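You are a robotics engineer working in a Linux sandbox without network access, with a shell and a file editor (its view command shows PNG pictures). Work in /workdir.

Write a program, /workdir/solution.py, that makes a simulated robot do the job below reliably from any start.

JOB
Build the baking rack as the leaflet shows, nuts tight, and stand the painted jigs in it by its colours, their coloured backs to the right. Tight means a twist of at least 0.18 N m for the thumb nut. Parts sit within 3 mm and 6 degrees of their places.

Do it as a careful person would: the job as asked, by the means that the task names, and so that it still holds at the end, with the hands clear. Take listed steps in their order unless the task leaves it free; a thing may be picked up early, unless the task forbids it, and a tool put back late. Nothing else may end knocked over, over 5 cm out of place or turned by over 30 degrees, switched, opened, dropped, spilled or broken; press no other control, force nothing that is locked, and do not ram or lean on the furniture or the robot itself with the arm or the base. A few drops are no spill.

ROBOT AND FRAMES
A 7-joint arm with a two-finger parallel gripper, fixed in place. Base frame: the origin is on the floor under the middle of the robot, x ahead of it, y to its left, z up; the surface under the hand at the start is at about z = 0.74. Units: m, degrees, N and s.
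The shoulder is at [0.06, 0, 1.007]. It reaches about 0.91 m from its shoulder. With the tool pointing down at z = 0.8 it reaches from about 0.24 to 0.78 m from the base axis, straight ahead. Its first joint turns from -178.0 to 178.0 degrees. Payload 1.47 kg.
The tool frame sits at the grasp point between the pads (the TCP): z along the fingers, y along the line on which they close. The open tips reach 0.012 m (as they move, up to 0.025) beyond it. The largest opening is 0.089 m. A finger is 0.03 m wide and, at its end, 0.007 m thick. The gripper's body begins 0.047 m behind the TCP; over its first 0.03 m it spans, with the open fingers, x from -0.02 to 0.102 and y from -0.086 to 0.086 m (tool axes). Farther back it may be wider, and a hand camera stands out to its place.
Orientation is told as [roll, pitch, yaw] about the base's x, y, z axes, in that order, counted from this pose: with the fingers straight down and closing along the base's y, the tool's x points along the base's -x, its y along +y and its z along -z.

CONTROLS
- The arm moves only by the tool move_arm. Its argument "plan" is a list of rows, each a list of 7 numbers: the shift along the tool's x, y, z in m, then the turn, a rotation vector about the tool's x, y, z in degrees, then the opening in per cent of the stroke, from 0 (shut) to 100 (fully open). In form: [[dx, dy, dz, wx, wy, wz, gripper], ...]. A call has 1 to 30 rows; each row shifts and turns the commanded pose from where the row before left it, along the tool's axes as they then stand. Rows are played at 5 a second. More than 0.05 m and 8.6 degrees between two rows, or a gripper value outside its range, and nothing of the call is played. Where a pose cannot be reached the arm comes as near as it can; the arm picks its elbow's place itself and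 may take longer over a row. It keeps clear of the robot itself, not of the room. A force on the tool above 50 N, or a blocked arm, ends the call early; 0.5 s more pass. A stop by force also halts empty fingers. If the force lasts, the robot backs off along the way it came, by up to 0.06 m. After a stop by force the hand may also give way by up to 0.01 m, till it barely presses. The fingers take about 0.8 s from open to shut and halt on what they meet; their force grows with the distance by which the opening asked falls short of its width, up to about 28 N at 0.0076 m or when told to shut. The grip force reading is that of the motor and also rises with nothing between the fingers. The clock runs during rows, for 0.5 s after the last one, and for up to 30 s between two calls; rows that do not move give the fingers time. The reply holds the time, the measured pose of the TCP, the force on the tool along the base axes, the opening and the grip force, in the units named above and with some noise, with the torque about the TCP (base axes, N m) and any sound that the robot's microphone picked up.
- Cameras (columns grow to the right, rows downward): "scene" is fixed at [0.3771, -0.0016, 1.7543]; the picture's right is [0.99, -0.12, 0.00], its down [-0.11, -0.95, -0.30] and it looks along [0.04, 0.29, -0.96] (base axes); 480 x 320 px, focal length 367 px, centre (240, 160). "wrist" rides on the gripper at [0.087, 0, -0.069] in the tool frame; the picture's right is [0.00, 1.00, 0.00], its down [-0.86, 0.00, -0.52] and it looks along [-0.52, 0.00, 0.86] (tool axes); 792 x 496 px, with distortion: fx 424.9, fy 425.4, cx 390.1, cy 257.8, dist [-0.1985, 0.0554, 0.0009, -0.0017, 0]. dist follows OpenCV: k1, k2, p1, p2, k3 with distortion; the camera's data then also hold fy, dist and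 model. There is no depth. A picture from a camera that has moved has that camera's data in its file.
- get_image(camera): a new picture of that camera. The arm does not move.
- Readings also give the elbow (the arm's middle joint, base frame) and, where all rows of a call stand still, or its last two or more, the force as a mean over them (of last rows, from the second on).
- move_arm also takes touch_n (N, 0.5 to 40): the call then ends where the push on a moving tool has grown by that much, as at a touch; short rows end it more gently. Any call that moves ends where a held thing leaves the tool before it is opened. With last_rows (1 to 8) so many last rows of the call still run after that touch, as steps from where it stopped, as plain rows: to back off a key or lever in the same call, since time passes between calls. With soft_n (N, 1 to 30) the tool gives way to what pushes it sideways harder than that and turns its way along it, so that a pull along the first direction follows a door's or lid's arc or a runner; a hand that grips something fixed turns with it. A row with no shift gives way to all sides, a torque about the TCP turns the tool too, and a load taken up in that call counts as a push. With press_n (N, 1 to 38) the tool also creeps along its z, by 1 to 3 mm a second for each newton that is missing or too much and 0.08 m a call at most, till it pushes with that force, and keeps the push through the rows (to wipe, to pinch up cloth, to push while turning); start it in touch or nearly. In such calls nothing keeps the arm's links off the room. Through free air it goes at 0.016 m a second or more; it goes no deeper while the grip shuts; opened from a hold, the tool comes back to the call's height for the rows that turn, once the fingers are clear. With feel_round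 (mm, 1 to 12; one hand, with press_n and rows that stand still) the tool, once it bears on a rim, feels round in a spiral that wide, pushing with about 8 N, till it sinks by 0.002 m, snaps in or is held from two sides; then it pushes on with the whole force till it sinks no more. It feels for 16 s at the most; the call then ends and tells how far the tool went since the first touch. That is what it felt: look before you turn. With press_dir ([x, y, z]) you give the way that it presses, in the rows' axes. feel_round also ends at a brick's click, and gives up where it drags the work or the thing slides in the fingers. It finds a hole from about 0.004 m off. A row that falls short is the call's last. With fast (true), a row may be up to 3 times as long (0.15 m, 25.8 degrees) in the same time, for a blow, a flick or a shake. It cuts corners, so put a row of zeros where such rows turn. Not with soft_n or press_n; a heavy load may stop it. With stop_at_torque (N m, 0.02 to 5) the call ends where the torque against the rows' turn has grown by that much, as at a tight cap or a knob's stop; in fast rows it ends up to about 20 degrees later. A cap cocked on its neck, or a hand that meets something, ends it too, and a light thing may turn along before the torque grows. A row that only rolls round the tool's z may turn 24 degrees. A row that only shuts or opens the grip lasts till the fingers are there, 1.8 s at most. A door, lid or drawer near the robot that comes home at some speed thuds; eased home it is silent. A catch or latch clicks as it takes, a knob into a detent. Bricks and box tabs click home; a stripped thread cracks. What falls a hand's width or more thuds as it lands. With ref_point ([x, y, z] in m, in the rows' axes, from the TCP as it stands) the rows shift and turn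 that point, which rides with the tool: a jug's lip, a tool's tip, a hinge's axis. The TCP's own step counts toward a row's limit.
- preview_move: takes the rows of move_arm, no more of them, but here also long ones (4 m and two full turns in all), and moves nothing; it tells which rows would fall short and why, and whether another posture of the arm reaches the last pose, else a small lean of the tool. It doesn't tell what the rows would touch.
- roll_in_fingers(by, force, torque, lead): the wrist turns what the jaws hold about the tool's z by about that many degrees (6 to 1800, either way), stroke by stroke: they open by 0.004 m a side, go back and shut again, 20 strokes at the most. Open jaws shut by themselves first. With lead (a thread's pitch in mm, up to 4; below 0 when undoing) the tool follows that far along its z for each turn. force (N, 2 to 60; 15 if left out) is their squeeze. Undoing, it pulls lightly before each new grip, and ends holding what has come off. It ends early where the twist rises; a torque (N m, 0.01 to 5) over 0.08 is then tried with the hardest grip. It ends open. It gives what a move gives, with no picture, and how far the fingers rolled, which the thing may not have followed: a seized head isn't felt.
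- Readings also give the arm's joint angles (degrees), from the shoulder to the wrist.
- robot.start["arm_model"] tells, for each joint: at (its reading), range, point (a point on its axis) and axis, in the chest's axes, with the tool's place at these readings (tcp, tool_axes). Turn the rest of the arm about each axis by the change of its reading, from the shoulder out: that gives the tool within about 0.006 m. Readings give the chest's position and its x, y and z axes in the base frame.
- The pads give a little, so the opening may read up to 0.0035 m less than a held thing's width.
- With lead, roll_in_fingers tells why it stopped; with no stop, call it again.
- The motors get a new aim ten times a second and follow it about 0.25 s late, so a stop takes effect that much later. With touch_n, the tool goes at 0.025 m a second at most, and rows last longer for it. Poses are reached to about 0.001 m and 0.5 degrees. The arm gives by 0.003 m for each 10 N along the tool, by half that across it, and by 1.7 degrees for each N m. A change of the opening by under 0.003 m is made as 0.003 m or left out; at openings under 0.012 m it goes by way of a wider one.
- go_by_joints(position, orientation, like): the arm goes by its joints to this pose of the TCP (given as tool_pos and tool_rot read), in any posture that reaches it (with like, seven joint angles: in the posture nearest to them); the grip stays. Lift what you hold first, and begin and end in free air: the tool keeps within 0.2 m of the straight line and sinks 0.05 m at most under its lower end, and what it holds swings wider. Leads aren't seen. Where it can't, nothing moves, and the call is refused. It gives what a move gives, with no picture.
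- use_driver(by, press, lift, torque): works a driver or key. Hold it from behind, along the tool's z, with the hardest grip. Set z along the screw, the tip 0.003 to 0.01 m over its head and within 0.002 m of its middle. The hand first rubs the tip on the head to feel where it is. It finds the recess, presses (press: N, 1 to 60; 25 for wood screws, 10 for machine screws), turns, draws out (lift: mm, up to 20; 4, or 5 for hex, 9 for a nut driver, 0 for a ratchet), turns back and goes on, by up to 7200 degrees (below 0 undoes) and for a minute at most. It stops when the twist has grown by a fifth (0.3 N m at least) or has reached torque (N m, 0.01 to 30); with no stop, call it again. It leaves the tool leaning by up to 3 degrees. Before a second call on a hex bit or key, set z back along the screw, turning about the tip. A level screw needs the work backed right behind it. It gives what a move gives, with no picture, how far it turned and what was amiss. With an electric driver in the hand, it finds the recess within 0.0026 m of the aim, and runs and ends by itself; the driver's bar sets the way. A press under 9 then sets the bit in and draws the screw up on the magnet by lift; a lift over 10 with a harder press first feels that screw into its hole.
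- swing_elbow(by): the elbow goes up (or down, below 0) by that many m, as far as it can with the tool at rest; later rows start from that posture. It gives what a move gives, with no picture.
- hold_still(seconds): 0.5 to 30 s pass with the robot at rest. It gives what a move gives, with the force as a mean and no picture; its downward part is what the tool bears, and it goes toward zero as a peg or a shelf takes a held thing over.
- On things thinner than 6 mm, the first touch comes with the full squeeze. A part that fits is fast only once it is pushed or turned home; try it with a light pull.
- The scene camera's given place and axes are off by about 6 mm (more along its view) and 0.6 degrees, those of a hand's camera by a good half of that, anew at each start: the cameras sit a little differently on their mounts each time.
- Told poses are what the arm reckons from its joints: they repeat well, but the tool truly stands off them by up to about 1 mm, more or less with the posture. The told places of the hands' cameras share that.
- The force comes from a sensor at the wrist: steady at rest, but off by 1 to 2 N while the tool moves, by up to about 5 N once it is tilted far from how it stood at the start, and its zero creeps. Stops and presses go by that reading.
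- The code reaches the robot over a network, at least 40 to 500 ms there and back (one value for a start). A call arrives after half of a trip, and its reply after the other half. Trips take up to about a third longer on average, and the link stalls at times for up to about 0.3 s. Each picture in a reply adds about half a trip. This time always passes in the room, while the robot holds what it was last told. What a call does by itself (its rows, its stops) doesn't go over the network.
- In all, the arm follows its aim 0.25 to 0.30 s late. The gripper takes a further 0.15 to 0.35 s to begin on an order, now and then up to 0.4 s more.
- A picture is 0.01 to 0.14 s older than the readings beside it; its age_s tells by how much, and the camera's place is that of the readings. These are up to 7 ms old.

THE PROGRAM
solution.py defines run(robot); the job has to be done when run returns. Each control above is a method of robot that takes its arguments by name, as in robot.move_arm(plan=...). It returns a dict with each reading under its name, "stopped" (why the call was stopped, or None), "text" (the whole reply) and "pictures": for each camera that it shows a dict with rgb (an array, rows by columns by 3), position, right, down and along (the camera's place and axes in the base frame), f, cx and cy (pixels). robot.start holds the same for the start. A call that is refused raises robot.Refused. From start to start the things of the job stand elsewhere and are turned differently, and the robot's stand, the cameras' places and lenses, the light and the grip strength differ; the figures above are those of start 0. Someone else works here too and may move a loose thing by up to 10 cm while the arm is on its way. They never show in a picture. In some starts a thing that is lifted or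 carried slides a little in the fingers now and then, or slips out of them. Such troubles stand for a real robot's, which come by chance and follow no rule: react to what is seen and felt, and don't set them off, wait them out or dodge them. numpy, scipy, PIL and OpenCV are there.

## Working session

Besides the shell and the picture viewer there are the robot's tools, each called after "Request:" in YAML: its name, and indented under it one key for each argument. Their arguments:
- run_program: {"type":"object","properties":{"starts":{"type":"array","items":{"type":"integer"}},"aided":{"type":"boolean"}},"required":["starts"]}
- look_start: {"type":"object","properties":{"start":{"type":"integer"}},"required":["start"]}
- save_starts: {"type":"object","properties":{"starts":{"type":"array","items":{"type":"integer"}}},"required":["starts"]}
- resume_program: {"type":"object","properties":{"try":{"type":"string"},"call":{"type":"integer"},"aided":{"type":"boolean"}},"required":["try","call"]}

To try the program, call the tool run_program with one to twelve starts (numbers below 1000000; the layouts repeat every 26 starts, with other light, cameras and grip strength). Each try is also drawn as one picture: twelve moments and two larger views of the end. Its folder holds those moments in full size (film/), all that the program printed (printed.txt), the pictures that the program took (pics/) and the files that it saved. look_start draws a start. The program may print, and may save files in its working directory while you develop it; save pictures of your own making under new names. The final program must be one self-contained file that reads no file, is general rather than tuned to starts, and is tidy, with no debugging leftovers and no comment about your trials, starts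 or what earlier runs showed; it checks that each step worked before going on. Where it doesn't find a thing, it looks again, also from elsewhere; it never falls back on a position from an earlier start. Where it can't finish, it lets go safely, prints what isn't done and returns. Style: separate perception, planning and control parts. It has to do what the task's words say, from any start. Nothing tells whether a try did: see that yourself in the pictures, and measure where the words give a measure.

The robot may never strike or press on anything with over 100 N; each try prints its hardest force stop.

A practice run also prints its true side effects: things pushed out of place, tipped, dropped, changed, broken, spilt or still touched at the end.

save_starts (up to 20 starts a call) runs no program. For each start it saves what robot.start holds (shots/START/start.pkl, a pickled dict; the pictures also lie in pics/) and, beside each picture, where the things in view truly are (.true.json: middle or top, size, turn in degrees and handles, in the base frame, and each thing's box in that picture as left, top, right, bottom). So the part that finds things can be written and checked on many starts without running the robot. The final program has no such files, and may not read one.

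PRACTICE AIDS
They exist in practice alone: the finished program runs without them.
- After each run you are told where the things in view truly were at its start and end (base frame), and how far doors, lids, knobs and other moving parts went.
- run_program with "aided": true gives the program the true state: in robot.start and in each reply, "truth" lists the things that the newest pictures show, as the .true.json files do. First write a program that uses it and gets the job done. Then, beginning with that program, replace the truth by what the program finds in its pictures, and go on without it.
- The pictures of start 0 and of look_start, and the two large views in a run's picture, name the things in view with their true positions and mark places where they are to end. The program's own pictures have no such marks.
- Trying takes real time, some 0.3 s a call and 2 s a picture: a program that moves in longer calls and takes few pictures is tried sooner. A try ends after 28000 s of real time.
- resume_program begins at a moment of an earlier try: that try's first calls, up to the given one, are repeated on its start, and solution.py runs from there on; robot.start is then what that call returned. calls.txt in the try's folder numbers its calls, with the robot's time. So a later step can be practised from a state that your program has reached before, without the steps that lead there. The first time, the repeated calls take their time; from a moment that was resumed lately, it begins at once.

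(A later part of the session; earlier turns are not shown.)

Request:
run_program:
  starts: [132,136,138,141,145,21,24,142,149,153,155,137]
  aided: true

```text
start 132: the program ran to its end; ended at 381 s after 166 calls; force stops 0; side effects: none; picture: runs/025_start132/film.png
truly, at the start (base frame, m): baking stand middle [0.517, 0.271, 0.779], turned -43.0 degrees; slotted bar middle [0.4, 0.172, 0.754], turned -42.0 degrees; short spacer middle [0.689, 0.217, 0.747], turned 138.0 degrees; short spacer middle [0.629, 0.158, 0.764], turned 24.0 degrees; slotted bar middle [0.433, 0.221, 0.754], turned -44.0 degrees; long spacer middle [0.776, 0.17, 0.765], turned -14.0 degrees; long spacer middle [0.792, 0.13, 0.765], turned -83.0 degrees; blue bait fish jig middle [0.371, 0.415, 0.784], turned -45.0 degrees; bronze bait fish jig middle [0.275, 0.381, 0.784], turned -45.0 degrees; pink bait fish jig middle [0.449, 0.428, 0.745], turned -3.0 degrees; bronze bait fish jig middle [0.308, 0.413, 0.784], turned -45.0 degrees; blue bait fish jig middle [0.223, 0.279, 0.745], turned 22.0 degrees; bronze bait fish jig middle [0.428, 0.502, 0.745], turned 11.0 degrees; green bait fish jig middle [0.339, 0.382, 0.784], turned -45.0 degrees; pink bait fish jig middle [0.185, 0.324, 0.745], turned 179.0 degrees; green bait fish jig middle [0.322, 0.473, 0.745], turned 152.0 degrees
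truly, at the end (base frame, m): baking stand middle [0.517, 0.271, 0.779], turned -43.0 degrees; slotted bar middle [0.505, 0.258, 0.757], turned -44.0 degrees; short spacer middle [0.689, 0.217, 0.747], turned 138.0 degrees; short spacer middle [0.629, 0.158, 0.764], turned 24.0 degrees; slotted bar middle [0.448, 0.235, 0.753], turned -43.0 degrees; long spacer middle [0.776, 0.17, 0.765], turned -14.0 degrees; long spacer middle [0.792, 0.13, 0.765], turned -83.0 degrees; blue bait fish jig middle [0.371, 0.415, 0.784], turned -45.0 degrees; bronze bait fish jig middle [0.275, 0.381, 0.784], turned -45.0 degrees; pink bait fish jig middle [0.449, 0.428, 0.745], turned -3.0 degrees; bronze bait fish jig middle [0.308, 0.413, 0.784], turned -45.0 degrees; blue bait fish jig middle [0.223, 0.279, 0.745], turned 22.0 degrees; bronze bait fish jig middle [0.428, 0.502, 0.745], turned 11.0 degrees; green bait fish jig middle [0.339, 0.382, 0.784], turned -45.0 degrees; pink bait fish jig middle [0.185, 0.324, 0.745], turned 179.0 degrees; green bait fish jig middle [0.322, 0.473, 0.745], turned 152.0 degrees
TIME
cpu 137 pics 63 undone 20

start 136: the program ran to its end; ended at 505 s after 220 calls; force stops 0; side effects: none; picture: runs/025_start136/film.png
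truly, at the start (base frame, m): baking stand middle [0.592, 0.316, 0.779], turned 137.0 degrees; slotted bar middle [0.443, 0.154, 0.754], turned -63.0 degrees; short spacer middle [0.769, 0.233, 0.752], turned -20.0 degrees; short spacer middle [0.523, 0.238, 0.752], turned -124.0 degrees; slotted bar middle [0.505, 0.195, 0.754], turned -45.0 degrees; long spacer middle [0.722, 0.095, 0.777], turned 139.0 degrees; long spacer middle [0.663, 0.171, 0.765], turned -33.0 degrees; blue bait fish jig middle [0.442, 0.415, 0.785], turned -45.0 degrees; bronze bait fish jig middle [0.346, 0.381, 0.784], turned -45.0 degrees; pink bait fish jig middle [0.548, 0.459, 0.754], turned 13.0 degrees; bronze bait fish jig middle [0.379, 0.413, 0.784], turned -45.0 degrees; blue bait fish jig middle [0.345, 0.317, 0.785], turned -45.0 degrees; bronze bait fish jig middle [0.515, 0.576, 0.745], turned -63.0 degrees; green bait fish jig middle [0.41, 0.382, 0.785], turned -45.0 degrees; pink bait fish jig middle [0.274, 0.365, 0.745], turned 160.0 degrees; green bait fish jig middle [0.411, 0.446, 0.784], turned -45.0 degrees
truly, at the end (base frame, m): baking stand middle [0.592, 0.316, 0.779], turned 137.0 degrees; slotted bar middle [0.581, 0.304, 0.764], turned -43.0 degrees; short spacer middle [0.769, 0.233, 0.752], turned -20.0 degrees; short spacer middle [0.525, 0.245, 0.752], turned -122.0 degrees; slotted bar middle [0.559, 0.072, 0.754], turned 46.0 degrees; long spacer middle [0.722, 0.095, 0.777], turned 139.0 degrees; long spacer middle [0.663, 0.171, 0.765], turned -33.0 degrees; blue bait fish jig middle [0.442, 0.415, 0.785], turned -45.0 degrees; bronze bait fish jig middle [0.346, 0.381, 0.785], turned -45.0 degrees; pink bait fish jig middle [0.548, 0.459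, 0.754], turned 13.0 degrees; bronze bait fish jig middle [0.379, 0.413, 0.785], turned -45.0 degrees; blue bait fish jig middle [0.345, 0.317, 0.785], turned -45.0 degrees; bronze bait fish jig middle [0.515, 0.576, 0.745], turned -63.0 degrees; green bait fish jig middle [0.41, 0.382, 0.785], turned -45.0 degrees; pink bait fish jig middle [0.274, 0.365, 0.745], turned 160.0 degrees; green bait fish jig middle [0.411, 0.446, 0.785], turned -45.0 degrees
TIME
cpu 176 pics 78 undone 20

start 138: the program ran to its end; ended at 502 s after 199 calls; force stops 0; side effects: none; picture: runs/025_start138/film.png
truly, at the start (base frame, m): baking stand middle [0.661, 0.286, 0.779], turned -45.0 degrees; slotted bar middle [0.552, 0.159, 0.754], turned -46.0 degrees; short spacer middle [0.532, 0.092, 0.752], turned -48.0 degrees; short spacer middle [0.911, 0.19, 0.752], turned 82.0 degrees; slotted bar middle [0.593, 0.194, 0.754], turned -42.0 degrees; long spacer middle [0.772, 0.308, 0.765], turned -70.0 degrees; long spacer middle [0.874, 0.061, 0.765], turned -34.0 degrees; blue bait fish jig middle [0.513, 0.415, 0.784], turned -45.0 degrees; bronze bait fish jig middle [0.417, 0.381, 0.784], turned -45.0 degrees; pink bait fish jig middle [0.587, 0.448, 0.745], turned 37.0 degrees; bronze bait fish jig middle [0.43, 0.445, 0.745], turned -59.0 degrees; blue bait fish jig middle [0.367, 0.27, 0.745], turned -133.0 degrees; bronze bait fish jig middle [0.483, 0.529, 0.745], turned 127.0 degrees; green bait fish jig middle [0.48, 0.382, 0.784], turned -45.0 degrees; pink bait fish jig middle [0.347, 0.398, 0.745], turned 71.0 degrees; green bait fish jig middle [0.482, 0.446, 0.784], turned -45.0 degrees
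truly, at the end (base frame, m): baking stand middle [0.661, 0.286, 0.779], turned -45.0 degrees; slotted bar middle [0.649, 0.274, 0.757], turned -45.0 degrees; short spacer middle [0.532, 0.092, 0.752], turned -48.0 degrees; short spacer middle [0.911, 0.19, 0.752], turned 82.0 degrees; slotted bar middle [0.528, 0.21, 0.753], turned 15.0 degrees; long spacer middle [0.772, 0.308, 0.765], turned -70.0 degrees; long spacer middle [0.874, 0.061, 0.765], turned -34.0 degrees; blue bait fish jig middle [0.513, 0.415, 0.784], turned -45.0 degrees; bronze bait fish jig middle [0.417, 0.381, 0.784], turned -45.0 degrees; pink bait fish jig middle [0.587, 0.448, 0.745], turned 37.0 degrees; bronze bait fish jig middle [0.43, 0.445, 0.745], turned -59.0 degrees; blue bait fish jig middle [0.367, 0.27, 0.745], turned -133.0 degrees; bronze bait fish jig middle [0.483, 0.529, 0.745], turned 127.0 degrees; green bait fish jig middle [0.48, 0.382, 0.784], turned -45.0 degrees; pink bait fish jig middle [0.347, 0.398, 0.745], turned 71.0 degrees; green bait fish jig middle [0.482, 0.446, 0.784], turned -45.0 degrees
TIME
cpu 152 pics 66 undone 20

start 141: the program ran to its end; ended at 456 s after 200 calls; force stops 0; side effects: none; picture: runs/025_start141/film.png
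truly, at the start (base frame, m): baking stand middle [0.571, 0.399, 0.779], turned -43.0 degrees; slotted bar middle [0.424, 0.276, 0.754], turned -41.0 degrees; short spacer middle [0.753, 0.129, 0.752], turned 87.0 degrees; short spacer middle [0.544, 0.182, 0.752], turned 59.0 degrees; slotted bar middle [0.47, 0.301, 0.754], turned -45.0 degrees; long spacer middle [0.588, 0.038, 0.765], turned -110.0 degrees; long spacer middle [0.47, 0.163, 0.765], turned -130.0 degrees; blue bait fish jig middle [0.407, 0.521, 0.784], turned -45.0 degrees; bronze bait fish jig middle [0.288, 0.518, 0.745], turned 127.0 degrees; pink bait fish jig middle [0.472, 0.574, 0.745], turned 52.0 degrees; bronze bait fish jig middle [0.343, 0.519, 0.784], turned -45.0 degrees; blue bait fish jig middle [0.256, 0.377, 0.745], turned 58.0 degrees; bronze bait fish jig middle [0.358, 0.604, 0.745], turned 135.0 degrees; green bait fish jig middle [0.374, 0.488, 0.784], turned -45.0 degrees; pink bait fish jig middle [0.225, 0.41, 0.745], turned -114.0 degrees; green bait fish jig middle [0.332, 0.561, 0.745], turned -65.0 degrees
truly, at the end (base frame, m): baking stand middle [0.571, 0.399, 0.779], turned -43.0 degrees; slotted bar middle [0.516, 0.306, 0.754], turned -43.0 degrees; short spacer middle [0.753, 0.129, 0.752], turned 87.0 degrees; short spacer middle [0.544, 0.182, 0.752], turned 59.0 degrees; slotted bar middle [0.559, 0.388, 0.757], turned -44.0 degrees; long spacer middle [0.588, 0.038, 0.765], turned -110.0 degrees; long spacer middle [0.47, 0.163, 0.765], turned -130.0 degrees; blue bait fish jig middle [0.407, 0.521, 0.784], turned -45.0 degrees; bronze bait fish jig middle [0.288, 0.518, 0.745], turned 127.0 degrees; pink bait fish jig middle [0.472, 0.574, 0.745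], turned 52.0 degrees; bronze bait fish jig middle [0.343, 0.519, 0.784], turned -45.0 degrees; blue bait fish jig middle [0.256, 0.377, 0.745], turned 58.0 degrees; bronze bait fish jig middle [0.358, 0.604, 0.745], turned 135.0 degrees; green bait fish jig middle [0.374, 0.488, 0.784], turned -45.0 degrees; green bait fish jig middle [0.332, 0.561, 0.745], turned -65.0 degrees; bronze bait fish jig middle [0.395, 0.423, 0.745], turned -178.0 degrees
TIME
cpu 144 pics 79 undone 20

start 145: the program ran to its end; ended at 502 s after 230 calls; force stops 0; side effects: none; picture: runs/025_start145/film.png
truly, at the start (base frame, m): baking stand middle [0.476, 0.329, 0.779], turned -44.0 degrees; slotted bar middle [0.309, 0.192, 0.754], turned -46.0 degrees; short spacer middle [0.394, 0.066, 0.752], turned -151.0 degrees; short spacer middle [0.516, -0.006, 0.752], turned 135.0 degrees; slotted bar middle [0.407, 0.233, 0.754], turned -51.0 degrees; long spacer middle [0.445, 0.013, 0.765], turned 59.0 degrees; long spacer middle [0.461, 0.083, 0.765], turned 102.0 degrees; blue bait fish jig middle [0.336, 0.45, 0.784], turned -45.0 degrees; bronze bait fish jig middle [0.209, 0.436, 0.745], turned -55.0 degrees; pink bait fish jig middle [0.377, 0.534, 0.745], turned 58.0 degrees; bronze bait fish jig middle [0.237, 0.449, 0.747], turned -33.0 degrees; bronze bait fish jig middle [0.338, 0.514, 0.784], turned -45.0 degrees; green bait fish jig middle [0.304, 0.418, 0.784], turned -45.0 degrees; pink bait fish jig middle [0.157, 0.305, 0.745], turned 95.0 degrees; green bait fish jig middle [0.273, 0.507, 0.745], turned -53.0 degrees; bronze bait fish jig middle [0.271, 0.385, 0.784], turned -45.0 degrees
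truly, at the end (base frame, m): baking stand middle [0.476, 0.329, 0.779], turned -44.0 degrees; slotted bar middle [0.467, 0.319, 0.757], turned -42.0 degrees; short spacer middle [0.394, 0.066, 0.752], turned -151.0 degrees; short spacer middle [0.516, -0.006, 0.752], turned 135.0 degrees; slotted bar middle [0.359, 0.163, 0.754], turned 31.0 degrees; long spacer middle [0.445, 0.013, 0.765], turned 59.0 degrees; long spacer middle [0.461, 0.083, 0.765], turned 102.0 degrees; blue bait fish jig middle [0.336, 0.45, 0.785], turned -45.0 degrees; bronze bait fish jig middle [0.209, 0.436, 0.745], turned -54.0 degrees; pink bait fish jig middle [0.377, 0.534, 0.745], turned 58.0 degrees; bronze bait fish jig middle [0.237, 0.449, 0.747], turned -33.0 degrees; blue bait fish jig middle [0.289, 0.324, 0.745], turned -31.0 degrees; bronze bait fish jig middle [0.338, 0.514, 0.785], turned -45.0 degrees; green bait fish jig middle [0.304, 0.418, 0.785], turned -45.0 degrees; green bait fish jig middle [0.273, 0.507, 0.745], turned -53.0 degrees; bronze bait fish jig middle [0.271, 0.385, 0.785], turned -45.0 degrees
TIME
cpu 156 pics 72 undone 20

start 21: the program ran to its end; ended at 486 s after 210 calls; force stops 0; side effects: none; picture: runs/025_start21/film.png
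truly, at the start (base frame, m): baking stand middle [0.484, 0.322, 0.779], turned -45.0 degrees; slotted bar middle [0.354, 0.191, 0.754], turned -45.0 degrees; short spacer middle [0.622, 0.023, 0.752], turned 111.0 degrees; short spacer middle [0.636, 0.257, 0.752], turned 80.0 degrees; slotted bar middle [0.272, 0.191, 0.754], turned 132.0 degrees; long spacer middle [0.535, 0.398, 0.765], turned -20.0 degrees; long spacer middle [0.71, 0.211, 0.765], turned -158.0 degrees; blue bait fish jig middle [0.336, 0.45, 0.784], turned -45.0 degrees; bronze bait fish jig middle [0.223, 0.472, 0.745], turned 73.0 degrees; pink bait fish jig middle [0.396, 0.501, 0.745], turned -150.0 degrees; bronze bait fish jig middle [0.272, 0.449, 0.784], turned -45.0 degrees; blue bait fish jig middle [0.178, 0.308, 0.745], turned 13.0 degrees; bronze bait fish jig middle [0.358, 0.588, 0.745], turned -139.0 degrees; green bait fish jig middle [0.304, 0.418, 0.784], turned -45.0 degrees; pink bait fish jig middle [0.176, 0.4, 0.745], turned -179.0 degrees; green bait fish jig middle [0.27, 0.516, 0.745], turned 165.0 degrees
truly, at the end (base frame, m): baking stand middle [0.484, 0.322, 0.779], turned -45.0 degrees; slotted bar middle [0.473, 0.309, 0.757], turned -45.0 degrees; short spacer middle [0.622, 0.023, 0.752], turned 111.0 degrees; short spacer middle [0.636, 0.257, 0.752], turned 80.0 degrees; slotted bar middle [0.303, 0.234, 0.749], turned -149.0 degrees; long spacer middle [0.535, 0.398, 0.765], turned -20.0 degrees; long spacer middle [0.71, 0.211, 0.765], turned -158.0 degrees; blue bait fish jig middle [0.336, 0.45, 0.785], turned -45.0 degrees; bronze bait fish jig middle [0.223, 0.472, 0.745], turned 73.0 degrees; pink bait fish jig middle [0.396, 0.501, 0.745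], turned -150.0 degrees; bronze bait fish jig middle [0.272, 0.449, 0.785], turned -45.0 degrees; blue bait fish jig middle [0.178, 0.308, 0.745], turned 13.0 degrees; bronze bait fish jig middle [0.358, 0.588, 0.745], turned -139.0 degrees; green bait fish jig middle [0.304, 0.418, 0.785], turned -45.0 degrees; pink bait fish jig middle [0.176, 0.4, 0.745], turned -179.0 degrees; green bait fish jig middle [0.27, 0.516, 0.745], turned 165.0 degrees
TIME
cpu 177 pics 74 undone 20

start 24: the program ran to its end; ended at 504 s after 189 calls; force stops 0; side effects: none; picture: runs/025_start24/film.png
truly, at the start (base frame, m): baking stand middle [0.597, 0.42, 0.779], turned -45.0 degrees; slotted bar middle [0.443, 0.269, 0.754], turned -37.0 degrees; short spacer middle [0.45, 0.443, 0.752], turned -10.0 degrees; short spacer middle [0.537, 0.146, 0.752], turned -2.0 degrees; slotted bar middle [0.496, 0.329, 0.754], turned -46.0 degrees; long spacer middle [0.6, 0.54, 0.765], turned 16.0 degrees; long spacer middle [0.712, 0.134, 0.765], turned -49.0 degrees; blue bait fish jig middle [0.442, 0.556, 0.784], turned -45.0 degrees; bronze bait fish jig middle [0.346, 0.522, 0.784], turned -45.0 degrees; pink bait fish jig middle [0.503, 0.612, 0.745], turned -137.0 degrees; bronze bait fish jig middle [0.379, 0.555, 0.784], turned -45.0 degrees; blue bait fish jig middle [0.331, 0.418, 0.745], turned 51.0 degrees; bronze bait fish jig middle [0.449, 0.706, 0.745], turned 30.0 degrees; green bait fish jig middle [0.41, 0.524, 0.784], turned -45.0 degrees; pink bait fish jig middle [0.261, 0.455, 0.745], turned -134.0 degrees; green bait fish jig middle [0.382, 0.645, 0.745], turned 80.0 degrees
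truly, at the end (base frame, m): baking stand middle [0.597, 0.42, 0.779], turned -45.0 degrees; slotted bar middle [0.585, 0.408, 0.757], turned -45.0 degrees; short spacer middle [0.45, 0.443, 0.752], turned -10.0 degrees; short spacer middle [0.537, 0.146, 0.752], turned -2.0 degrees; slotted bar middle [0.421, 0.342, 0.754], turned 15.0 degrees; long spacer middle [0.6, 0.54, 0.765], turned 16.0 degrees; long spacer middle [0.712, 0.134, 0.765], turned -49.0 degrees; blue bait fish jig middle [0.442, 0.556, 0.784], turned -45.0 degrees; bronze bait fish jig middle [0.346, 0.522, 0.784], turned -45.0 degrees; pink bait fish jig middle [0.503, 0.612, 0.745], turned -137.0 degrees; bronze bait fish jig middle [0.379, 0.555, 0.784], turned -45.0 degrees; blue bait fish jig middle [0.331, 0.418, 0.745], turned 51.0 degrees; bronze bait fish jig middle [0.449, 0.706, 0.745], turned 30.0 degrees; green bait fish jig middle [0.41, 0.524, 0.784], turned -45.0 degrees; pink bait fish jig middle [0.261, 0.455, 0.745], turned -134.0 degrees; green bait fish jig middle [0.382, 0.645, 0.745], turned 80.0 degrees
TIME
cpu 140 pics 61 undone 20

start 142: the program ran to its end; ended at 502 s after 230 calls; force stops 0; side effects: none; picture: runs/025_start142/film.png
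truly, at the start (base frame, m): baking stand middle [0.547, 0.309, 0.779], turned -45.0 degrees; slotted bar middle [0.391, 0.153, 0.754], turned -40.0 degrees; short spacer middle [0.579, 0.418, 0.752], turned 50.0 degrees; short spacer middle [0.792, 0.196, 0.747], turned -46.0 degrees; slotted bar middle [0.463, 0.25, 0.754], turned -49.0 degrees; long spacer middle [0.723, 0.272, 0.765], turned 34.0 degrees; long spacer middle [0.482, 0.161, 0.765], turned -5.0 degrees; blue bait fish jig middle [0.452, 0.426, 0.745], turned -29.0 degrees; bronze bait fish jig middle [0.311, 0.416, 0.784], turned -45.0 degrees; pink bait fish jig middle [0.498, 0.491, 0.745], turned -116.0 degrees; bronze bait fish jig middle [0.303, 0.478, 0.746], turned 104.0 degrees; blue bait fish jig middle [0.262, 0.306, 0.745], turned -179.0 degrees; bronze bait fish jig middle [0.491, 0.554, 0.746], turned -6.0 degrees; green bait fish jig middle [0.374, 0.418, 0.784], turned -45.0 degrees; pink bait fish jig middle [0.233, 0.407, 0.745], turned 11.0 degrees; green bait fish jig middle [0.347, 0.506, 0.745], turned -67.0 degrees
truly, at the end (base frame, m): baking stand middle [0.547, 0.309, 0.779], turned -45.0 degrees; slotted bar middle [0.5, 0.114, 0.754], turned 134.0 degrees; short spacer middle [0.792, 0.196, 0.747], turned -46.0 degrees; slotted bar middle [0.535, 0.298, 0.757], turned -45.0 degrees; long spacer middle [0.723, 0.272, 0.765], turned 34.0 degrees; long spacer middle [0.485, 0.165, 0.765], turned -7.0 degrees; blue bait fish jig middle [0.452, 0.426, 0.745], turned -29.0 degrees; bronze bait fish jig middle [0.311, 0.416, 0.784], turned -45.0 degrees; pink bait fish jig middle [0.498, 0.491, 0.745], turned -116.0 degrees; bronze bait fish jig middle [0.303, 0.478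, 0.746], turned 104.0 degrees; blue bait fish jig middle [0.262, 0.306, 0.745], turned -179.0 degrees; bronze bait fish jig middle [0.491, 0.554, 0.746], turned -6.0 degrees; green bait fish jig middle [0.374, 0.418, 0.784], turned -45.0 degrees; pink bait fish jig middle [0.233, 0.407, 0.745], turned 11.0 degrees; green bait fish jig middle [0.347, 0.506, 0.745], turned -67.0 degrees; bronze bait fish jig middle [0.342, 0.385, 0.784], turned -45.0 degrees
TIME
cpu 150 pics 77 undone 20

start 149: the program ran to its end; ended at 504 s after 192 calls; force stops 0; side effects: none; picture: runs/025_start149/film.png
truly, at the start (base frame, m): baking stand middle [0.619, 0.372, 0.779], turned -42.0 degrees; slotted bar middle [0.424, 0.194, 0.754], turned 146.0 degrees; short spacer middle [0.815, 0.177, 0.752], turned -48.0 degrees; short spacer middle [0.699, 0.226, 0.764], turned 103.0 degrees; slotted bar middle [0.49, 0.247, 0.754], turned -42.0 degrees; long spacer middle [0.772, 0.302, 0.747], turned -47.0 degrees; long spacer middle [0.563, 0.095, 0.747], turned 136.0 degrees; blue bait fish jig middle [0.442, 0.486, 0.785], turned -45.0 degrees; bronze bait fish jig middle [0.347, 0.453, 0.784], turned -45.0 degrees; pink bait fish jig middle [0.518, 0.544, 0.745], turned -172.0 degrees; bronze bait fish jig middle [0.337, 0.515, 0.745], turned 158.0 degrees; blue bait fish jig middle [0.383, 0.364, 0.745], turned 134.0 degrees; bronze bait fish jig middle [0.489, 0.622, 0.745], turned 130.0 degrees; green bait fish jig middle [0.472, 0.427, 0.745], turned 18.0 degrees; pink bait fish jig middle [0.208, 0.365, 0.743], turned -51.0 degrees; green bait fish jig middle [0.411, 0.517, 0.785], turned -45.0 degrees
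truly, at the end (base frame, m): baking stand middle [0.619, 0.372, 0.779], turned -42.0 degrees; slotted bar middle [0.465, 0.266, 0.754], turned -104.0 degrees; short spacer middle [0.815, 0.177, 0.752], turned -48.0 degrees; short spacer middle [0.699, 0.226, 0.764], turned 103.0 degrees; slotted bar middle [0.608, 0.36, 0.757], turned -42.0 degrees; long spacer middle [0.772, 0.302, 0.747], turned -47.0 degrees; long spacer middle [0.563, 0.095, 0.747], turned 136.0 degrees; blue bait fish jig middle [0.442, 0.486, 0.785], turned -45.0 degrees; bronze bait fish jig middle [0.347, 0.453, 0.784], turned -45.0 degrees; pink bait fish jig middle [0.518, 0.544, 0.745], turned -172.0 degrees; bronze bait fish jig middle [0.337, 0.515, 0.745], turned 158.0 degrees; blue bait fish jig middle [0.383, 0.364, 0.745], turned 134.0 degrees; bronze bait fish jig middle [0.489, 0.622, 0.745], turned 130.0 degrees; green bait fish jig middle [0.472, 0.427, 0.745], turned 18.0 degrees; green bait fish jig middle [0.411, 0.517, 0.785], turned -45.0 degrees; bronze bait fish jig middle [0.377, 0.42, 0.785], turned -45.0 degrees
TIME
cpu 145 pics 64 undone 20

start 153: the program ran to its end; ended at 514 s after 188 calls; force stops 0; side effects: none; picture: runs/025_start153/film.png
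truly, at the start (base frame, m): baking stand middle [0.59, 0.357, 0.779], turned -45.0 degrees; slotted bar middle [0.447, 0.244, 0.754], turned -42.0 degrees; short spacer middle [0.622, 0.197, 0.752], turned 165.0 degrees; short spacer middle [0.722, 0.199, 0.764], turned -162.0 degrees; slotted bar middle [0.505, 0.266, 0.754], turned -45.0 degrees; long spacer middle [0.68, 0.248, 0.751], turned -131.0 degrees; long spacer middle [0.746, 0.269, 0.777], turned 4.0 degrees; blue bait fish jig middle [0.442, 0.486, 0.784], turned -45.0 degrees; bronze bait fish jig middle [0.308, 0.488, 0.745], turned 171.0 degrees; pink bait fish jig middle [0.548, 0.53, 0.745], turned -136.0 degrees; bronze bait fish jig middle [0.353, 0.536, 0.745], turned 160.0 degrees; blue bait fish jig middle [0.345, 0.388, 0.784], turned -45.0 degrees; bronze bait fish jig middle [0.43, 0.637, 0.743], turned 105.0 degrees; green bait fish jig middle [0.41, 0.453, 0.784], turned -45.0 degrees; pink bait fish jig middle [0.309, 0.369, 0.745], turned 55.0 degrees; green bait fish jig middle [0.411, 0.517, 0.784], turned -45.0 degrees
truly, at the end (base frame, m): baking stand middle [0.59, 0.357, 0.779], turned -45.0 degrees; slotted bar middle [0.547, 0.153, 0.754], turned 64.0 degrees; short spacer middle [0.622, 0.197, 0.752], turned 165.0 degrees; short spacer middle [0.722, 0.199, 0.764], turned -162.0 degrees; slotted bar middle [0.578, 0.345, 0.757], turned -45.0 degrees; long spacer middle [0.68, 0.248, 0.751], turned -130.0 degrees; long spacer middle [0.746, 0.269, 0.777], turned 4.0 degrees; blue bait fish jig middle [0.442, 0.486, 0.784], turned -45.0 degrees; bronze bait fish jig middle [0.308, 0.488, 0.745], turned 171.0 degrees; pink bait fish jig middle [0.548, 0.53, 0.745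], turned -136.0 degrees; bronze bait fish jig middle [0.353, 0.536, 0.745], turned 160.0 degrees; blue bait fish jig middle [0.345, 0.388, 0.784], turned -45.0 degrees; bronze bait fish jig middle [0.43, 0.637, 0.743], turned 105.0 degrees; green bait fish jig middle [0.41, 0.453, 0.784], turned -45.0 degrees; pink bait fish jig middle [0.309, 0.369, 0.745], turned 55.0 degrees; green bait fish jig middle [0.411, 0.517, 0.784], turned -45.0 degrees
TIME
cpu 151 pics 63 undone 20

start 155: the program ran to its end; ended at 502 s after 197 calls; force stops 0; side effects: none; picture: runs/025_start155/film.png
truly, at the start (base frame, m): baking stand middle [0.538, 0.37, 0.779], turned -53.0 degrees; slotted bar middle [0.391, 0.229, 0.754], turned -46.0 degrees; short spacer middle [0.402, 0.16, 0.752], turned 155.0 degrees; short spacer middle [0.484, 0.267, 0.752], turned 18.0 degrees; slotted bar middle [0.442, 0.253, 0.754], turned -44.0 degrees; long spacer middle [0.554, 0.063, 0.765], turned -109.0 degrees; long spacer middle [0.578, 0.035, 0.765], turned -59.0 degrees; blue bait fish jig middle [0.372, 0.486, 0.784], turned -45.0 degrees; bronze bait fish jig middle [0.195, 0.463, 0.745], turned -162.0 degrees; pink bait fish jig middle [0.404, 0.518, 0.784], turned -45.0 degrees; bronze bait fish jig middle [0.308, 0.484, 0.784], turned -45.0 degrees; bronze bait fish jig middle [0.333, 0.565, 0.745], turned -34.0 degrees; green bait fish jig middle [0.339, 0.453, 0.784], turned -45.0 degrees; green bait fish jig middle [0.34, 0.517, 0.784], turned -45.0 degrees; bronze bait fish jig middle [0.306, 0.42, 0.784], turned -45.0 degrees; thumb nut middle [0.443, 0.081, 0.747], turned -170.0 degrees
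truly, at the end (base frame, m): baking stand middle [0.538, 0.37, 0.779], turned -53.0 degrees; slotted bar middle [0.378, 0.281, 0.762], turned 60.0 degrees; short spacer middle [0.402, 0.16, 0.752], turned 155.0 degrees; short spacer middle [0.499, 0.279, 0.747], turned -50.0 degrees; slotted bar middle [0.461, 0.271, 0.749], turned -52.0 degrees; long spacer middle [0.554, 0.063, 0.765], turned -109.0 degrees; long spacer middle [0.578, 0.035, 0.765], turned -59.0 degrees; blue bait fish jig middle [0.372, 0.486, 0.784], turned -45.0 degrees; bronze bait fish jig middle [0.195, 0.463, 0.745], turned -162.0 degrees; pink bait fish jig middle [0.404, 0.518, 0.784], turned -45.0 degrees; blue bait fish jig middle [0.243, 0.277, 0.745], turned 75.0 degrees; bronze bait fish jig middle [0.333, 0.565, 0.745], turned -34.0 degrees; green bait fish jig middle [0.339, 0.453, 0.784], turned -45.0 degrees; pink bait fish jig middle [0.18, 0.357, 0.745], turned -106.0 degrees; green bait fish jig middle [0.34, 0.517, 0.784], turned -45.0 degrees; bronze bait fish jig middle [0.306, 0.42, 0.784], turned -45.0 degrees
TIME
cpu 131 pics 67 undone 20

start 137: the program ran to its end; ended at 501 s after 201 calls; force stops 0; side effects: none; picture: runs/025_start137/film.png
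truly, at the start (base frame, m): baking stand middle [0.626, 0.392, 0.779], turned -45.0 degrees; slotted bar middle [0.443, 0.25, 0.754], turned -47.0 degrees; short spacer middle [0.696, 0.445, 0.752], turned 165.0 degrees; short spacer middle [0.862, 0.22, 0.752], turned 113.0 degrees; slotted bar middle [0.492, 0.301, 0.754], turned -37.0 degrees; long spacer middle [0.643, 0.1, 0.765], turned 31.0 degrees; long spacer middle [0.793, 0.252, 0.777], turned 42.0 degrees; blue bait fish jig middle [0.478, 0.521, 0.784], turned -45.0 degrees; bronze bait fish jig middle [0.333, 0.522, 0.745], turned 89.0 degrees; pink bait fish jig middle [0.51, 0.553, 0.784], turned -45.0 degrees; bronze bait fish jig middle [0.414, 0.519, 0.784], turned -45.0 degrees; blue bait fish jig middle [0.331, 0.352, 0.745], turned -43.0 degrees; bronze bait fish jig middle [0.491, 0.651, 0.745], turned -37.0 degrees; green bait fish jig middle [0.445, 0.488, 0.784], turned -45.0 degrees; pink bait fish jig middle [0.307, 0.443, 0.745], turned 1.0 degrees; green bait fish jig middle [0.403, 0.553, 0.745], turned -25.0 degrees
truly, at the end (base frame, m): baking stand middle [0.626, 0.392, 0.779], turned -45.0 degrees; slotted bar middle [0.614, 0.381, 0.757], turned -44.0 degrees; short spacer middle [0.696, 0.445, 0.752], turned 165.0 degrees; short spacer middle [0.862, 0.22, 0.752], turned 113.0 degrees; slotted bar middle [0.492, 0.303, 0.754], turned -37.0 degrees; long spacer middle [0.643, 0.1, 0.765], turned 31.0 degrees; long spacer middle [0.793, 0.252, 0.777], turned 42.0 degrees; blue bait fish jig middle [0.478, 0.521, 0.784], turned -45.0 degrees; bronze bait fish jig middle [0.333, 0.522, 0.745], turned 89.0 degrees; pink bait fish jig middle [0.51, 0.553, 0.784], turned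 -45.0 degrees; bronze bait fish jig middle [0.414, 0.519, 0.784], turned -45.0 degrees; blue bait fish jig middle [0.331, 0.352, 0.745], turned -43.0 degrees; bronze bait fish jig middle [0.491, 0.651, 0.745], turned -37.0 degrees; green bait fish jig middle [0.445, 0.488, 0.784], turned -45.0 degrees; pink bait fish jig middle [0.307, 0.443, 0.745], turned 1.0 degrees; green bait fish jig middle [0.403, 0.553, 0.745], turned -25.0 degrees
TIME
cpu 138 pics 76 undone 20
```

```bash
cd /workdir; for s in 132 136 138 141 145 21 24 142 149 153 155 137; do echo "== $s"; awk '/SURVEY/{f=1} f' runs/025_start$s/trace.txt | grep -E 'TOPPLED|BARS|PLAN|!!' | cut -c1-200 | head -24; done
```

```text
== 132
  66  45 PLAN bar@[-17.7, -152.9, -0.1] up1.00 q0.94 T1>1/0.0 ((0, 1), 0) pad[0.0, 12.0] open9
 183  63 TOPPLED [([0.52, 0.274, 0.762], -43.0, 0), ([0.434, 0.222, 0.754], -44.0, 0)]
 183  63 PLAN None
 232  79 TOPPLED [([0.505, 0.258, 0.757], -44.0, 90), ([0.434, 0.222, 0.754], -44.0, 0)]
 282 101 PLAN None
 334 117 TOPPLED [([0.505, 0.258, 0.757], -44.0, 90), ([0.448, 0.235, 0.753], -43.0, 70)]
 381 137 PLAN None
== 136
  67  47 PLAN bar@[-2.6, 220.5, 0.2] up1.00 q0.92 T1>1/0.1 ((0, 1), 0) pad[0.0, 12.0] open9
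 179  64 TOPPLED [([0.581, 0.304, 0.764], -43.0, 50), ([0.505, 0.195, 0.754], -45.0, 0)]
 223  84 PLAN None
 273  94 TOPPLED [([0.581, 0.304, 0.764], -43.0, 50), ([0.521, 0.211, 0.749], -45.0, 90)]
 310 133 PLAN fallen bar@[-19.9, 125.8, 0.1] up1.00 q0.88 T1>1/1.0 ((15, -1), 0) pad[0.0, 8.0] open9
 382 140 BARS [([0.581, 0.304, 0.764], -43.0, 50), ([0.544, 0.087, 0.749], 45.0, 90)] [('fallen bar', [543.7, 88.4, 738.6], 0.85), ('fallen bar', [567.6, 272.8, 758.7], 0.45)]
 382 140 PLAN fallen bar@[-120.5, 200.1, -0.4] up1.00 q0.85 roll/0.2
 426 151 BARS [([0.581, 0.304, 0.764], -43.0, 50), ([0.558, 0.072, 0.754], 45.0, 0)] [('fallen bar', [567.6, 272.8, 758.7], 0.23), ('bar', [558.6, 72.9, 739.4], 0.92)]
 426 155 PLAN fallen bar@[-12.4, 49.3, 19.8] up1.00 q0.23 T1>1/0.7 ((0, -1), 0) pad[0.0, 12.0] open9
 444 156   !! approach Stale 
 450 160 BARS [([0.581, 0.304, 0.764], -43.0, 50), ([0.558, 0.072, 0.754], 45.0, 0)] [('fallen bar', [630.2, 348.0, 728.0], 0.43), ('bar', [559.1, 72.8, 739.4], 0.9)]
 450 164 PLAN None
 493 170 TOPPLED [([0.581, 0.304, 0.764], -43.0, 50), ([0.559, 0.072, 0.754], 46.0, 0)]
 493 175 PLAN None
== 138
  80  44 PLAN bar@[13.1, -167.7, 0.1] up1.00 q0.97 T1>1/-0.0 ((0, 1), 0) pad[0.0, 12.0] open9
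 121  47   !! approach Stale 
 132  49 PLAN bar@[69.1, -149.9, 0.1] up1.00 q0.97 T1>1/0.7 ((0, 1), 0) pad[0.0, 12.0] open9
 225  72 TOPPLED [([0.661, 0.287, 0.762], -45.0, 0), ([0.579, 0.18, 0.749], -42.0, 90)]
 225  83 PLAN fallen bar@[17.4, -133.5, 0.1] up1.00 q0.97 T1>1/0.3 ((0, 1), 0) pad[0.0, 8.0] open9
 296  90 BARS [([0.661, 0.287, 0.762], -45.0, 0), ([0.541, 0.167, 0.749], 15.0, 90)] [('fallen bar', [540.4, 167.6, 739.8], 0.92), ('bar', [660.3, 287.0, 748.4], 0.68)]
 296  90 PLAN fallen bar@[-0.5, -169.3, -0.0] up1.00 q0.92 roll/0.4
 344 101 BARS [([0.661, 0.287, 0.762], -45.0, 0), ([0.535, 0.188, 0.754], 16.0, 0)] [('bar', [660.3, 287.1, 748.0], 0.65), ('bar', [534.2, 188.2, 740.3], 0.89)]
 344 101 PLAN None
 395 114 TOPPLED [([0.649, 0.274, 0.757], -45.0, 90), ([0.535, 0.188, 0.754], 16.0, 0)]
 446 138 PLAN None
 502 151 TOPPLED [([0.649, 0.274, 0.757], -45.0, 90), ([0.528, 0.21, 0.753], 15.0, 87)]
== 141
  70  45 PLAN bar@[-7.0, -140.7, 0.5] up1.00 q0.96 T1>1/0.1 ((0, 1), 0) pad[0.0, 12.0] open9
 161  54   !! approach Stale 
 171  57 PLAN None
 212  74 TOPPLED [([0.516, 0.307, 0.754], -43.0, 0), ([0.559, 0.388, 0.757], -44.0, 90)]
 266  94 PLAN None
 316 103 TOPPLED [([0.515, 0.306, 0.754], -43.0, 0), ([0.559, 0.388, 0.757], -44.0, 90)]
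 358 117 PLAN None
 403 126 TOPPLED [([0.516, 0.306, 0.754], -43.0, 0), ([0.559, 0.388, 0.757], -44.0, 90)]
 455 144 PLAN None
== 145
  58  57 PLAN bar@[-26.6, -214.7, -0.2] up1.00 q0.84 T1>1/1.2 ((0, 1), 0) pad[0.0, 12.0] open9
 170  81 TOPPLED [([0.481, 0.334, 0.762], -41.0, 0), ([0.422, 0.245, 0.749], -51.0, 90)]
 170  87 PLAN fallen bar@[18.9, -98.7, 0.0] up1.00 q0.98 T1>1/1.4 ((0, 1), 0) pad[0.0, 12.0] open9
 232  92 BARS [([0.481, 0.334, 0.762], -41.0, 0), ([0.307, 0.21, 0.749], 150.0, 90)] [('fallen bar', [307.8, 211.0, 739.9], 0.98), ('bar', [482.0, 334.1, 748.8], 0.73)]
 232  92 PLAN fallen bar@[-40.5, -203.4, -0.2] up1.00 q0.98 roll/0.4
 273 100 BARS [([0.481, 0.334, 0.762], -41.0, 0), ([0.31, 0.213, 0.749], 152.0, 90)] [('bar', [481.6, 333.8, 749.3], 0.46), ('fallen bar', [310.6, 214.2, 739.8], 0.99)]
 273 101 PLAN fallen bar@[-40.6, -199.2, -0.5] up1.00 q0.99 roll/0.4
 316 112 BARS [([0.481, 0.334, 0.762], -41.0, 0), ([0.313, 0.216, 0.749], 154.0, 90)] [('bar', [482.2, 334.8, 748.7], 0.52), ('fallen bar', [313.3, 217.1, 739.7], 0.98)]
 316 117 PLAN fallen bar@[-40.6, -195.4, -0.6] up1.00 q0.98 T1>1/2.0 ((0, -1), 0) pad[0.0, 8.0] open9
 374 124 BARS [([0.481, 0.334, 0.762], -41.0, 0), ([0.347, 0.181, 0.749], 30.0, 90)] [('bar', [481.7, 333.8, 748.7], 0.53), ('fallen bar', [347.8, 181.0, 739.6], 0.87)]
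 374 124 PLAN fallen bar@[8.8, -197.4, -0.8] up1.00 q0.87 roll/0.4
 415 134 BARS [([0.481, 0.334, 0.762], -41.0, 0), ([0.359, 0.163, 0.754], 31.0, 0)] [('bar', [482.2, 335.4, 747.8], 0.42), ('bar', [359.6, 163.3, 740.0], 0.78)]
 457 149 TOPPLED [([0.467, 0.319, 0.757], -42.0, 90), ([0.359, 0.163, 0.754], 31.0, 0)]
== 21
  61  54 PLAN bar@[0.2, -185.0, 0.2] up1.00 q0.91 T1>1/0.6 ((0, 1), 0) pad[0.0, 12.0] open9
 179  79 TOPPLED [([0.473, 0.309, 0.757], -45.0, 90), ([0.272, 0.191, 0.754], 132.0, 0)]
 225 105 PLAN None
 281 116 TOPPLED [([0.473, 0.309, 0.757], -45.0, 90), ([0.288, 0.206, 0.749], 132.0, 90)]
 327 149 PLAN fallen bar@[-56.3, -221.1, 0.3] up1.00 q0.81 T1>1/2.6 ((0, -1), 0) pad[0.0, 8.0] open9
 397 155 BARS [([0.473, 0.309, 0.757], -45.0, 90), ([0.304, 0.231, 0.749], -150.0, 90)] [('fallen bar', [303.9, 230.4, 740.9], 0.85), ('fallen bar', [504.7, 354.9, 740.5], 0.44)]
 397 155 PLAN fallen bar@[-63.8, -192.4, 0.8] up1.00 q0.85 roll/0.5
 441 164 BARS [([0.473, 0.309, 0.757], -45.0, 90), ([0.315, 0.214, 0.754], -149.0, 0)] [('fallen bar', [446.3, 291.8, 730.4], 0.48), ('bar', [315.4, 213.9, 740.6], 0.92)]
 441 165 PLAN None
 486 176 TOPPLED [([0.473, 0.309, 0.757], -45.0, 90), ([0.303, 0.234, 0.749], -149.0, 90)]
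 486 177 PLAN None
== 24
  78  45 PLAN bar@[-1.9, -216.5, 0.2] up1.00 q0.94 T1>1/0.1 ((0, 1), 0) pad[0.0, 12.0] open9
 206  63 TOPPLED [([0.598, 0.421, 0.762], -45.0, 0), ([0.482, 0.315, 0.749], -46.0, 90)]
 206  74 PLAN fallen bar@[-6.9, -156.2, -0.0] up1.00 q0.98 T1>1/0.3 ((0, 1), 0) pad[0.0, 8.0] open9
 240  78   !! approach Stale 
 253  81 BARS [([0.598, 0.421, 0.762], -45.0, 0), ([0.449, 0.258, 0.749], -40.0, 90)] [('bar', [597.0, 421.3, 748.2], 0.72), ('fallen bar', [448.7, 258.6, 740.0], 0.97)]
 253  89 PLAN fallen bar@[10.4, -219.5, 0.6] up1.00 q0.97 T1>1/0.2 ((0, 1), 0) pad[0.0, 12.0] open9
 313  95 BARS [([0.598, 0.421, 0.762], -45.0, 0), ([0.487, 0.261, 0.749], 0.0, 90)] [('bar', [597.0, 421.5, 747.2], 0.74), ('fallen bar', [486.2, 261.7, 740.1], 0.93)]
 313 104 PLAN fallen bar@[34.7, -190.8, 0.8] up1.00 q0.93 T1>1/0.1 ((0, 1), 0) pad[0.0, 12.0] open9
 374 110 BARS [([0.598, 0.421, 0.762], -45.0, 0), ([0.427, 0.321, 0.749], 15.0, 90)] [('bar', [597.2, 421.4, 746.9], 0.73), ('fallen bar', [425.9, 321.8, 739.9], 0.89)]
 374 110 PLAN fallen bar@[-50.3, -191.1, 0.5] up1.00 q0.89 roll/0.2
 422 117 BARS [([0.598, 0.421, 0.762], -45.0, 0), ([0.421, 0.342, 0.754], 15.0, 0)] [('bar', [596.9, 421.8, 747.1], 0.67), ('bar', [420.0, 342.4, 739.6], 0.87)]
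 422 117 PLAN None
 469 136 TOPPLED [([0.585, 0.408, 0.757], -45.0, 90), ([0.421, 0.342, 0.754], 15.0, 0)]
== 142
  63  46 PLAN bar@[-16.9, -100.9, 0.4] up1.00 q0.93 T1>1/0.1 ((0, 1), 0) pad[0.0, 12.0] open9
 174  66 TOPPLED [([0.404, 0.169, 0.749], -40.0, 90), ([0.546, 0.31, 0.762], -45.0, 0)]
 174  71 PLAN fallen bar@[-0.8, -199.6, 0.8] up1.00 q0.94 T1>1/0.5 ((0, 1), 0) pad[0.0, 12.0] open9
 198  73   !! approach Stale 
 208  76 BARS [([0.367, 0.189, 0.749], -40.0, 90), ([0.546, 0.31, 0.762], -45.0, 0)] [('bar', [560.9, 290.7, 748.5], 0.41), ('fallen bar', [365.7, 188.5, 740.3], 0.9)]
 208  80 PLAN fallen bar@[-42.9, -211.9, 0.8] up1.00 q0.90 T1>1/0.7 ((0, 1), 0) pad[0.0, 12.0] open9
 257  85 BARS [([0.507, 0.069, 0.749], 135.0, 90), ([0.546, 0.31, 0.762], -45.0, 0)] [('bar', [532.5, 319.7, 749.7], 0.42), ('fallen bar', [505.8, 68.4, 740.1], 0.98)]
 257  90 PLAN fallen bar@[141.8, -197.5, 0.6] up1.00 q0.98 T1>1/0.4 ((0, 1), 0) pad[0.0, 12.0] open9
 307  97 BARS [([0.476, 0.089, 0.749], 135.0, 90), ([0.546, 0.31, 0.762], -45.0, 0)] [('bar', [546.0, 309.5, 748.7], 0.52), ('fallen bar', [475.3, 88.3, 740.3], 0.97)]
 307  97 PLAN fallen bar@[105.9, -204.9, 0.8] up1.00 q0.97 roll/0.5
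 349 105 BARS [([0.489, 0.103, 0.754], 135.0, 0), ([0.546, 0.31, 0.762], -45.0, 0)] [('bar', [545.6, 308.9, 748.1], 0.57), ('bar', [488.1, 101.5, 739.8], 0.97)]
 349 105 PLAN None
 390 119 TOPPLED [([0.489, 0.103, 0.754], 135.0, 0), ([0.535, 0.298, 0.757], -45.0, 90)]
 435 137 PLAN None
 482 147 TOPPLED [([0.5, 0.114, 0.754], 134.0, 65), ([0.535, 0.298, 0.757], -45.0, 90)]
== 149
  74  44 PLAN bar@[-13.6, -179.2, 0.0] up1.00 q0.95 T1>1/0.0 ((0, 1), 0) pad[0.0, 12.0] open9
 194  62 TOPPLED [([0.436, 0.213, 0.749], 146.0, 90), ([0.62, 0.372, 0.762], -42.0, 0)]
 194  85 PLAN fallen bar@[-31.8, -240.6, 0.0] up1.00 q0.98 T1>1/0.2 ((0, -1), 0) pad[0.0, 8.0] open9
 276  91 BARS [([0.439, 0.273, 0.749], -105.0, 90), ([0.62, 0.372, 0.762], -42.0, 0)] [('bar', [620.2, 372.7, 747.1], 0.8), ('fallen bar', [439.3, 274.1, 739.3], 0.94)]
 276  91 PLAN fallen bar@[-69.6, -193.7, 0.2] up1.00 q0.94 roll/0.2
 323 100 BARS [([0.444, 0.271, 0.749], -103.0, 90), ([0.62, 0.372, 0.762], -42.0, 0)] [('bar', [620.4, 372.1, 748.0], 0.58), ('fallen bar', [444.0, 272.2, 739.0], 0.92)]
 323 100 PLAN fallen bar@[-64.8, -192.1, -0.0] up1.00 q0.92 roll/0.4
 377 108 BARS [([0.465, 0.266, 0.754], -104.0, 0), ([0.62, 0.372, 0.762], -42.0, 0)] [('bar', [619.9, 372.5, 747.9], 0.69), ('bar', [465.4, 266.5, 739.0], 0.94)]
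 377 108 PLAN None
 422 127 TOPPLED [([0.465, 0.266, 0.754], -104.0, 0), ([0.608, 0.36, 0.757], -42.0, 90)]
 482 143 PLAN None
== 153
  79  48 PLAN bar@[4.2, -125.3, 0.1] up1.00 q0.95 T1>1/0.1 ((0, 1), 0) pad[0.0, 12.0] open9
 204  69 TOPPLED [([0.46, 0.259, 0.749], -42.0, 90), ([0.591, 0.357, 0.762], -45.0, 0)]
 204  85 PLAN fallen bar@[-22.5, -161.6, 0.0] up1.00 q0.99 T1>1/0.3 ((0, -1), 0) pad[0.0, 8.0] open9
 284  92 BARS [([0.521, 0.167, 0.749], 60.0, 90), ([0.591, 0.357, 0.762], -45.0, 0)] [('bar', [590.9, 356.5, 747.4], 0.74), ('fallen bar', [520.3, 167.0, 738.9], 0.85)]
 284  92 PLAN fallen bar@[85.0, -183.7, 0.2] up1.00 q0.85 roll/0.2
 333 104 BARS [([0.526, 0.163, 0.749], 64.0, 90), ([0.591, 0.357, 0.762], -45.0, 0)] [('bar', [590.9, 357.5, 746.8], 0.73), ('fallen bar', [525.7, 162.9, 739.0], 0.94)]
 333 104 PLAN fallen bar@[91.7, -182.9, 0.3] up1.00 q0.94 roll/0.2
 387 115 BARS [([0.547, 0.153, 0.754], 64.0, 0), ([0.591, 0.357, 0.762], -45.0, 0)] [('bar', [590.9, 357.8, 746.8], 0.68), ('bar', [546.5, 152.5, 738.8], 0.89)]
 387 115 PLAN None
 438 131 TOPPLED [([0.547, 0.153, 0.754], 64.0, 0), ([0.578, 0.345, 0.757], -45.0, 90)]
 498 150 PLAN None
== 155
  75  46 PLAN bar@[36.8, -146.4, 0.4] up1.00 q0.95 T1>1/0.1 ((0, 1), 0) pad[0.0, 12.0] open9
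 126  48   !! transfer Trouble the bar slipped out of the fingers
 138  56 PLAN None
 187  61 TOPPLED [([0.391, 0.229, 0.754], -45.0, 0), ([0.455, 0.264, 0.754], -49.0, 0)]
 187  61 PLAN None
 229  70 TOPPLED [([0.406, 0.244, 0.749], -45.0, 90), ([0.455, 0.264, 0.754], -49.0, 0)]
 229  70 PLAN None
 277  86 TOPPLED [([0.406, 0.244, 0.749], -45.0, 90), ([0.468, 0.276, 0.755], -50.0, 55)]
 334 112 PLAN fallen bar@[22.1, -180.5, 0.4] up1.00 q0.92 T1>1/0.4 ((0, -1), 0) pad[0.0, 12.0] open9
 486 126   !! transfer Stale 
 496 130 BARS [([0.378, 0.281, 0.762], 60.0, 92), ([0.461, 0.271, 0.749], -52.0, 90)] [('fallen bar', [379.0, 281.4, 752.4], 0.79), ('fallen bar', [462.0, 270.8, 739.7], 0.88)]
 496 130 PLAN fallen bar@[-24.3, -180.9, 13.1] up0.99 q0.79 T7>1/1.8 ((0, -1), 0) pad[0.0, 12.0] open9
== 137
  78  46 PLAN bar@[-27.9, -230.0, 0.8] up1.00 q0.89 T1>1/0.1 ((0, 1), 0) pad[0.0, 12.0] open9
 206  59 TOPPLED [([0.625, 0.393, 0.762], -45.0, 0), ([0.492, 0.301, 0.754], -37.0, 0)]
 206  59 PLAN None
 251  76 TOPPLED [([0.614, 0.381, 0.757], -44.0, 90), ([0.492, 0.301, 0.754], -37.0, 0)]
 307  95 PLAN None
 360 105 TOPPLED [([0.614, 0.381, 0.757], -44.0, 90), ([0.492, 0.302, 0.754], -37.0, 0)]
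 410 124 PLAN None
 465 133 TOPPLED [([0.614, 0.381, 0.757], -44.0, 90), ([0.492, 0.303, 0.754], -37.0, 0)]
```

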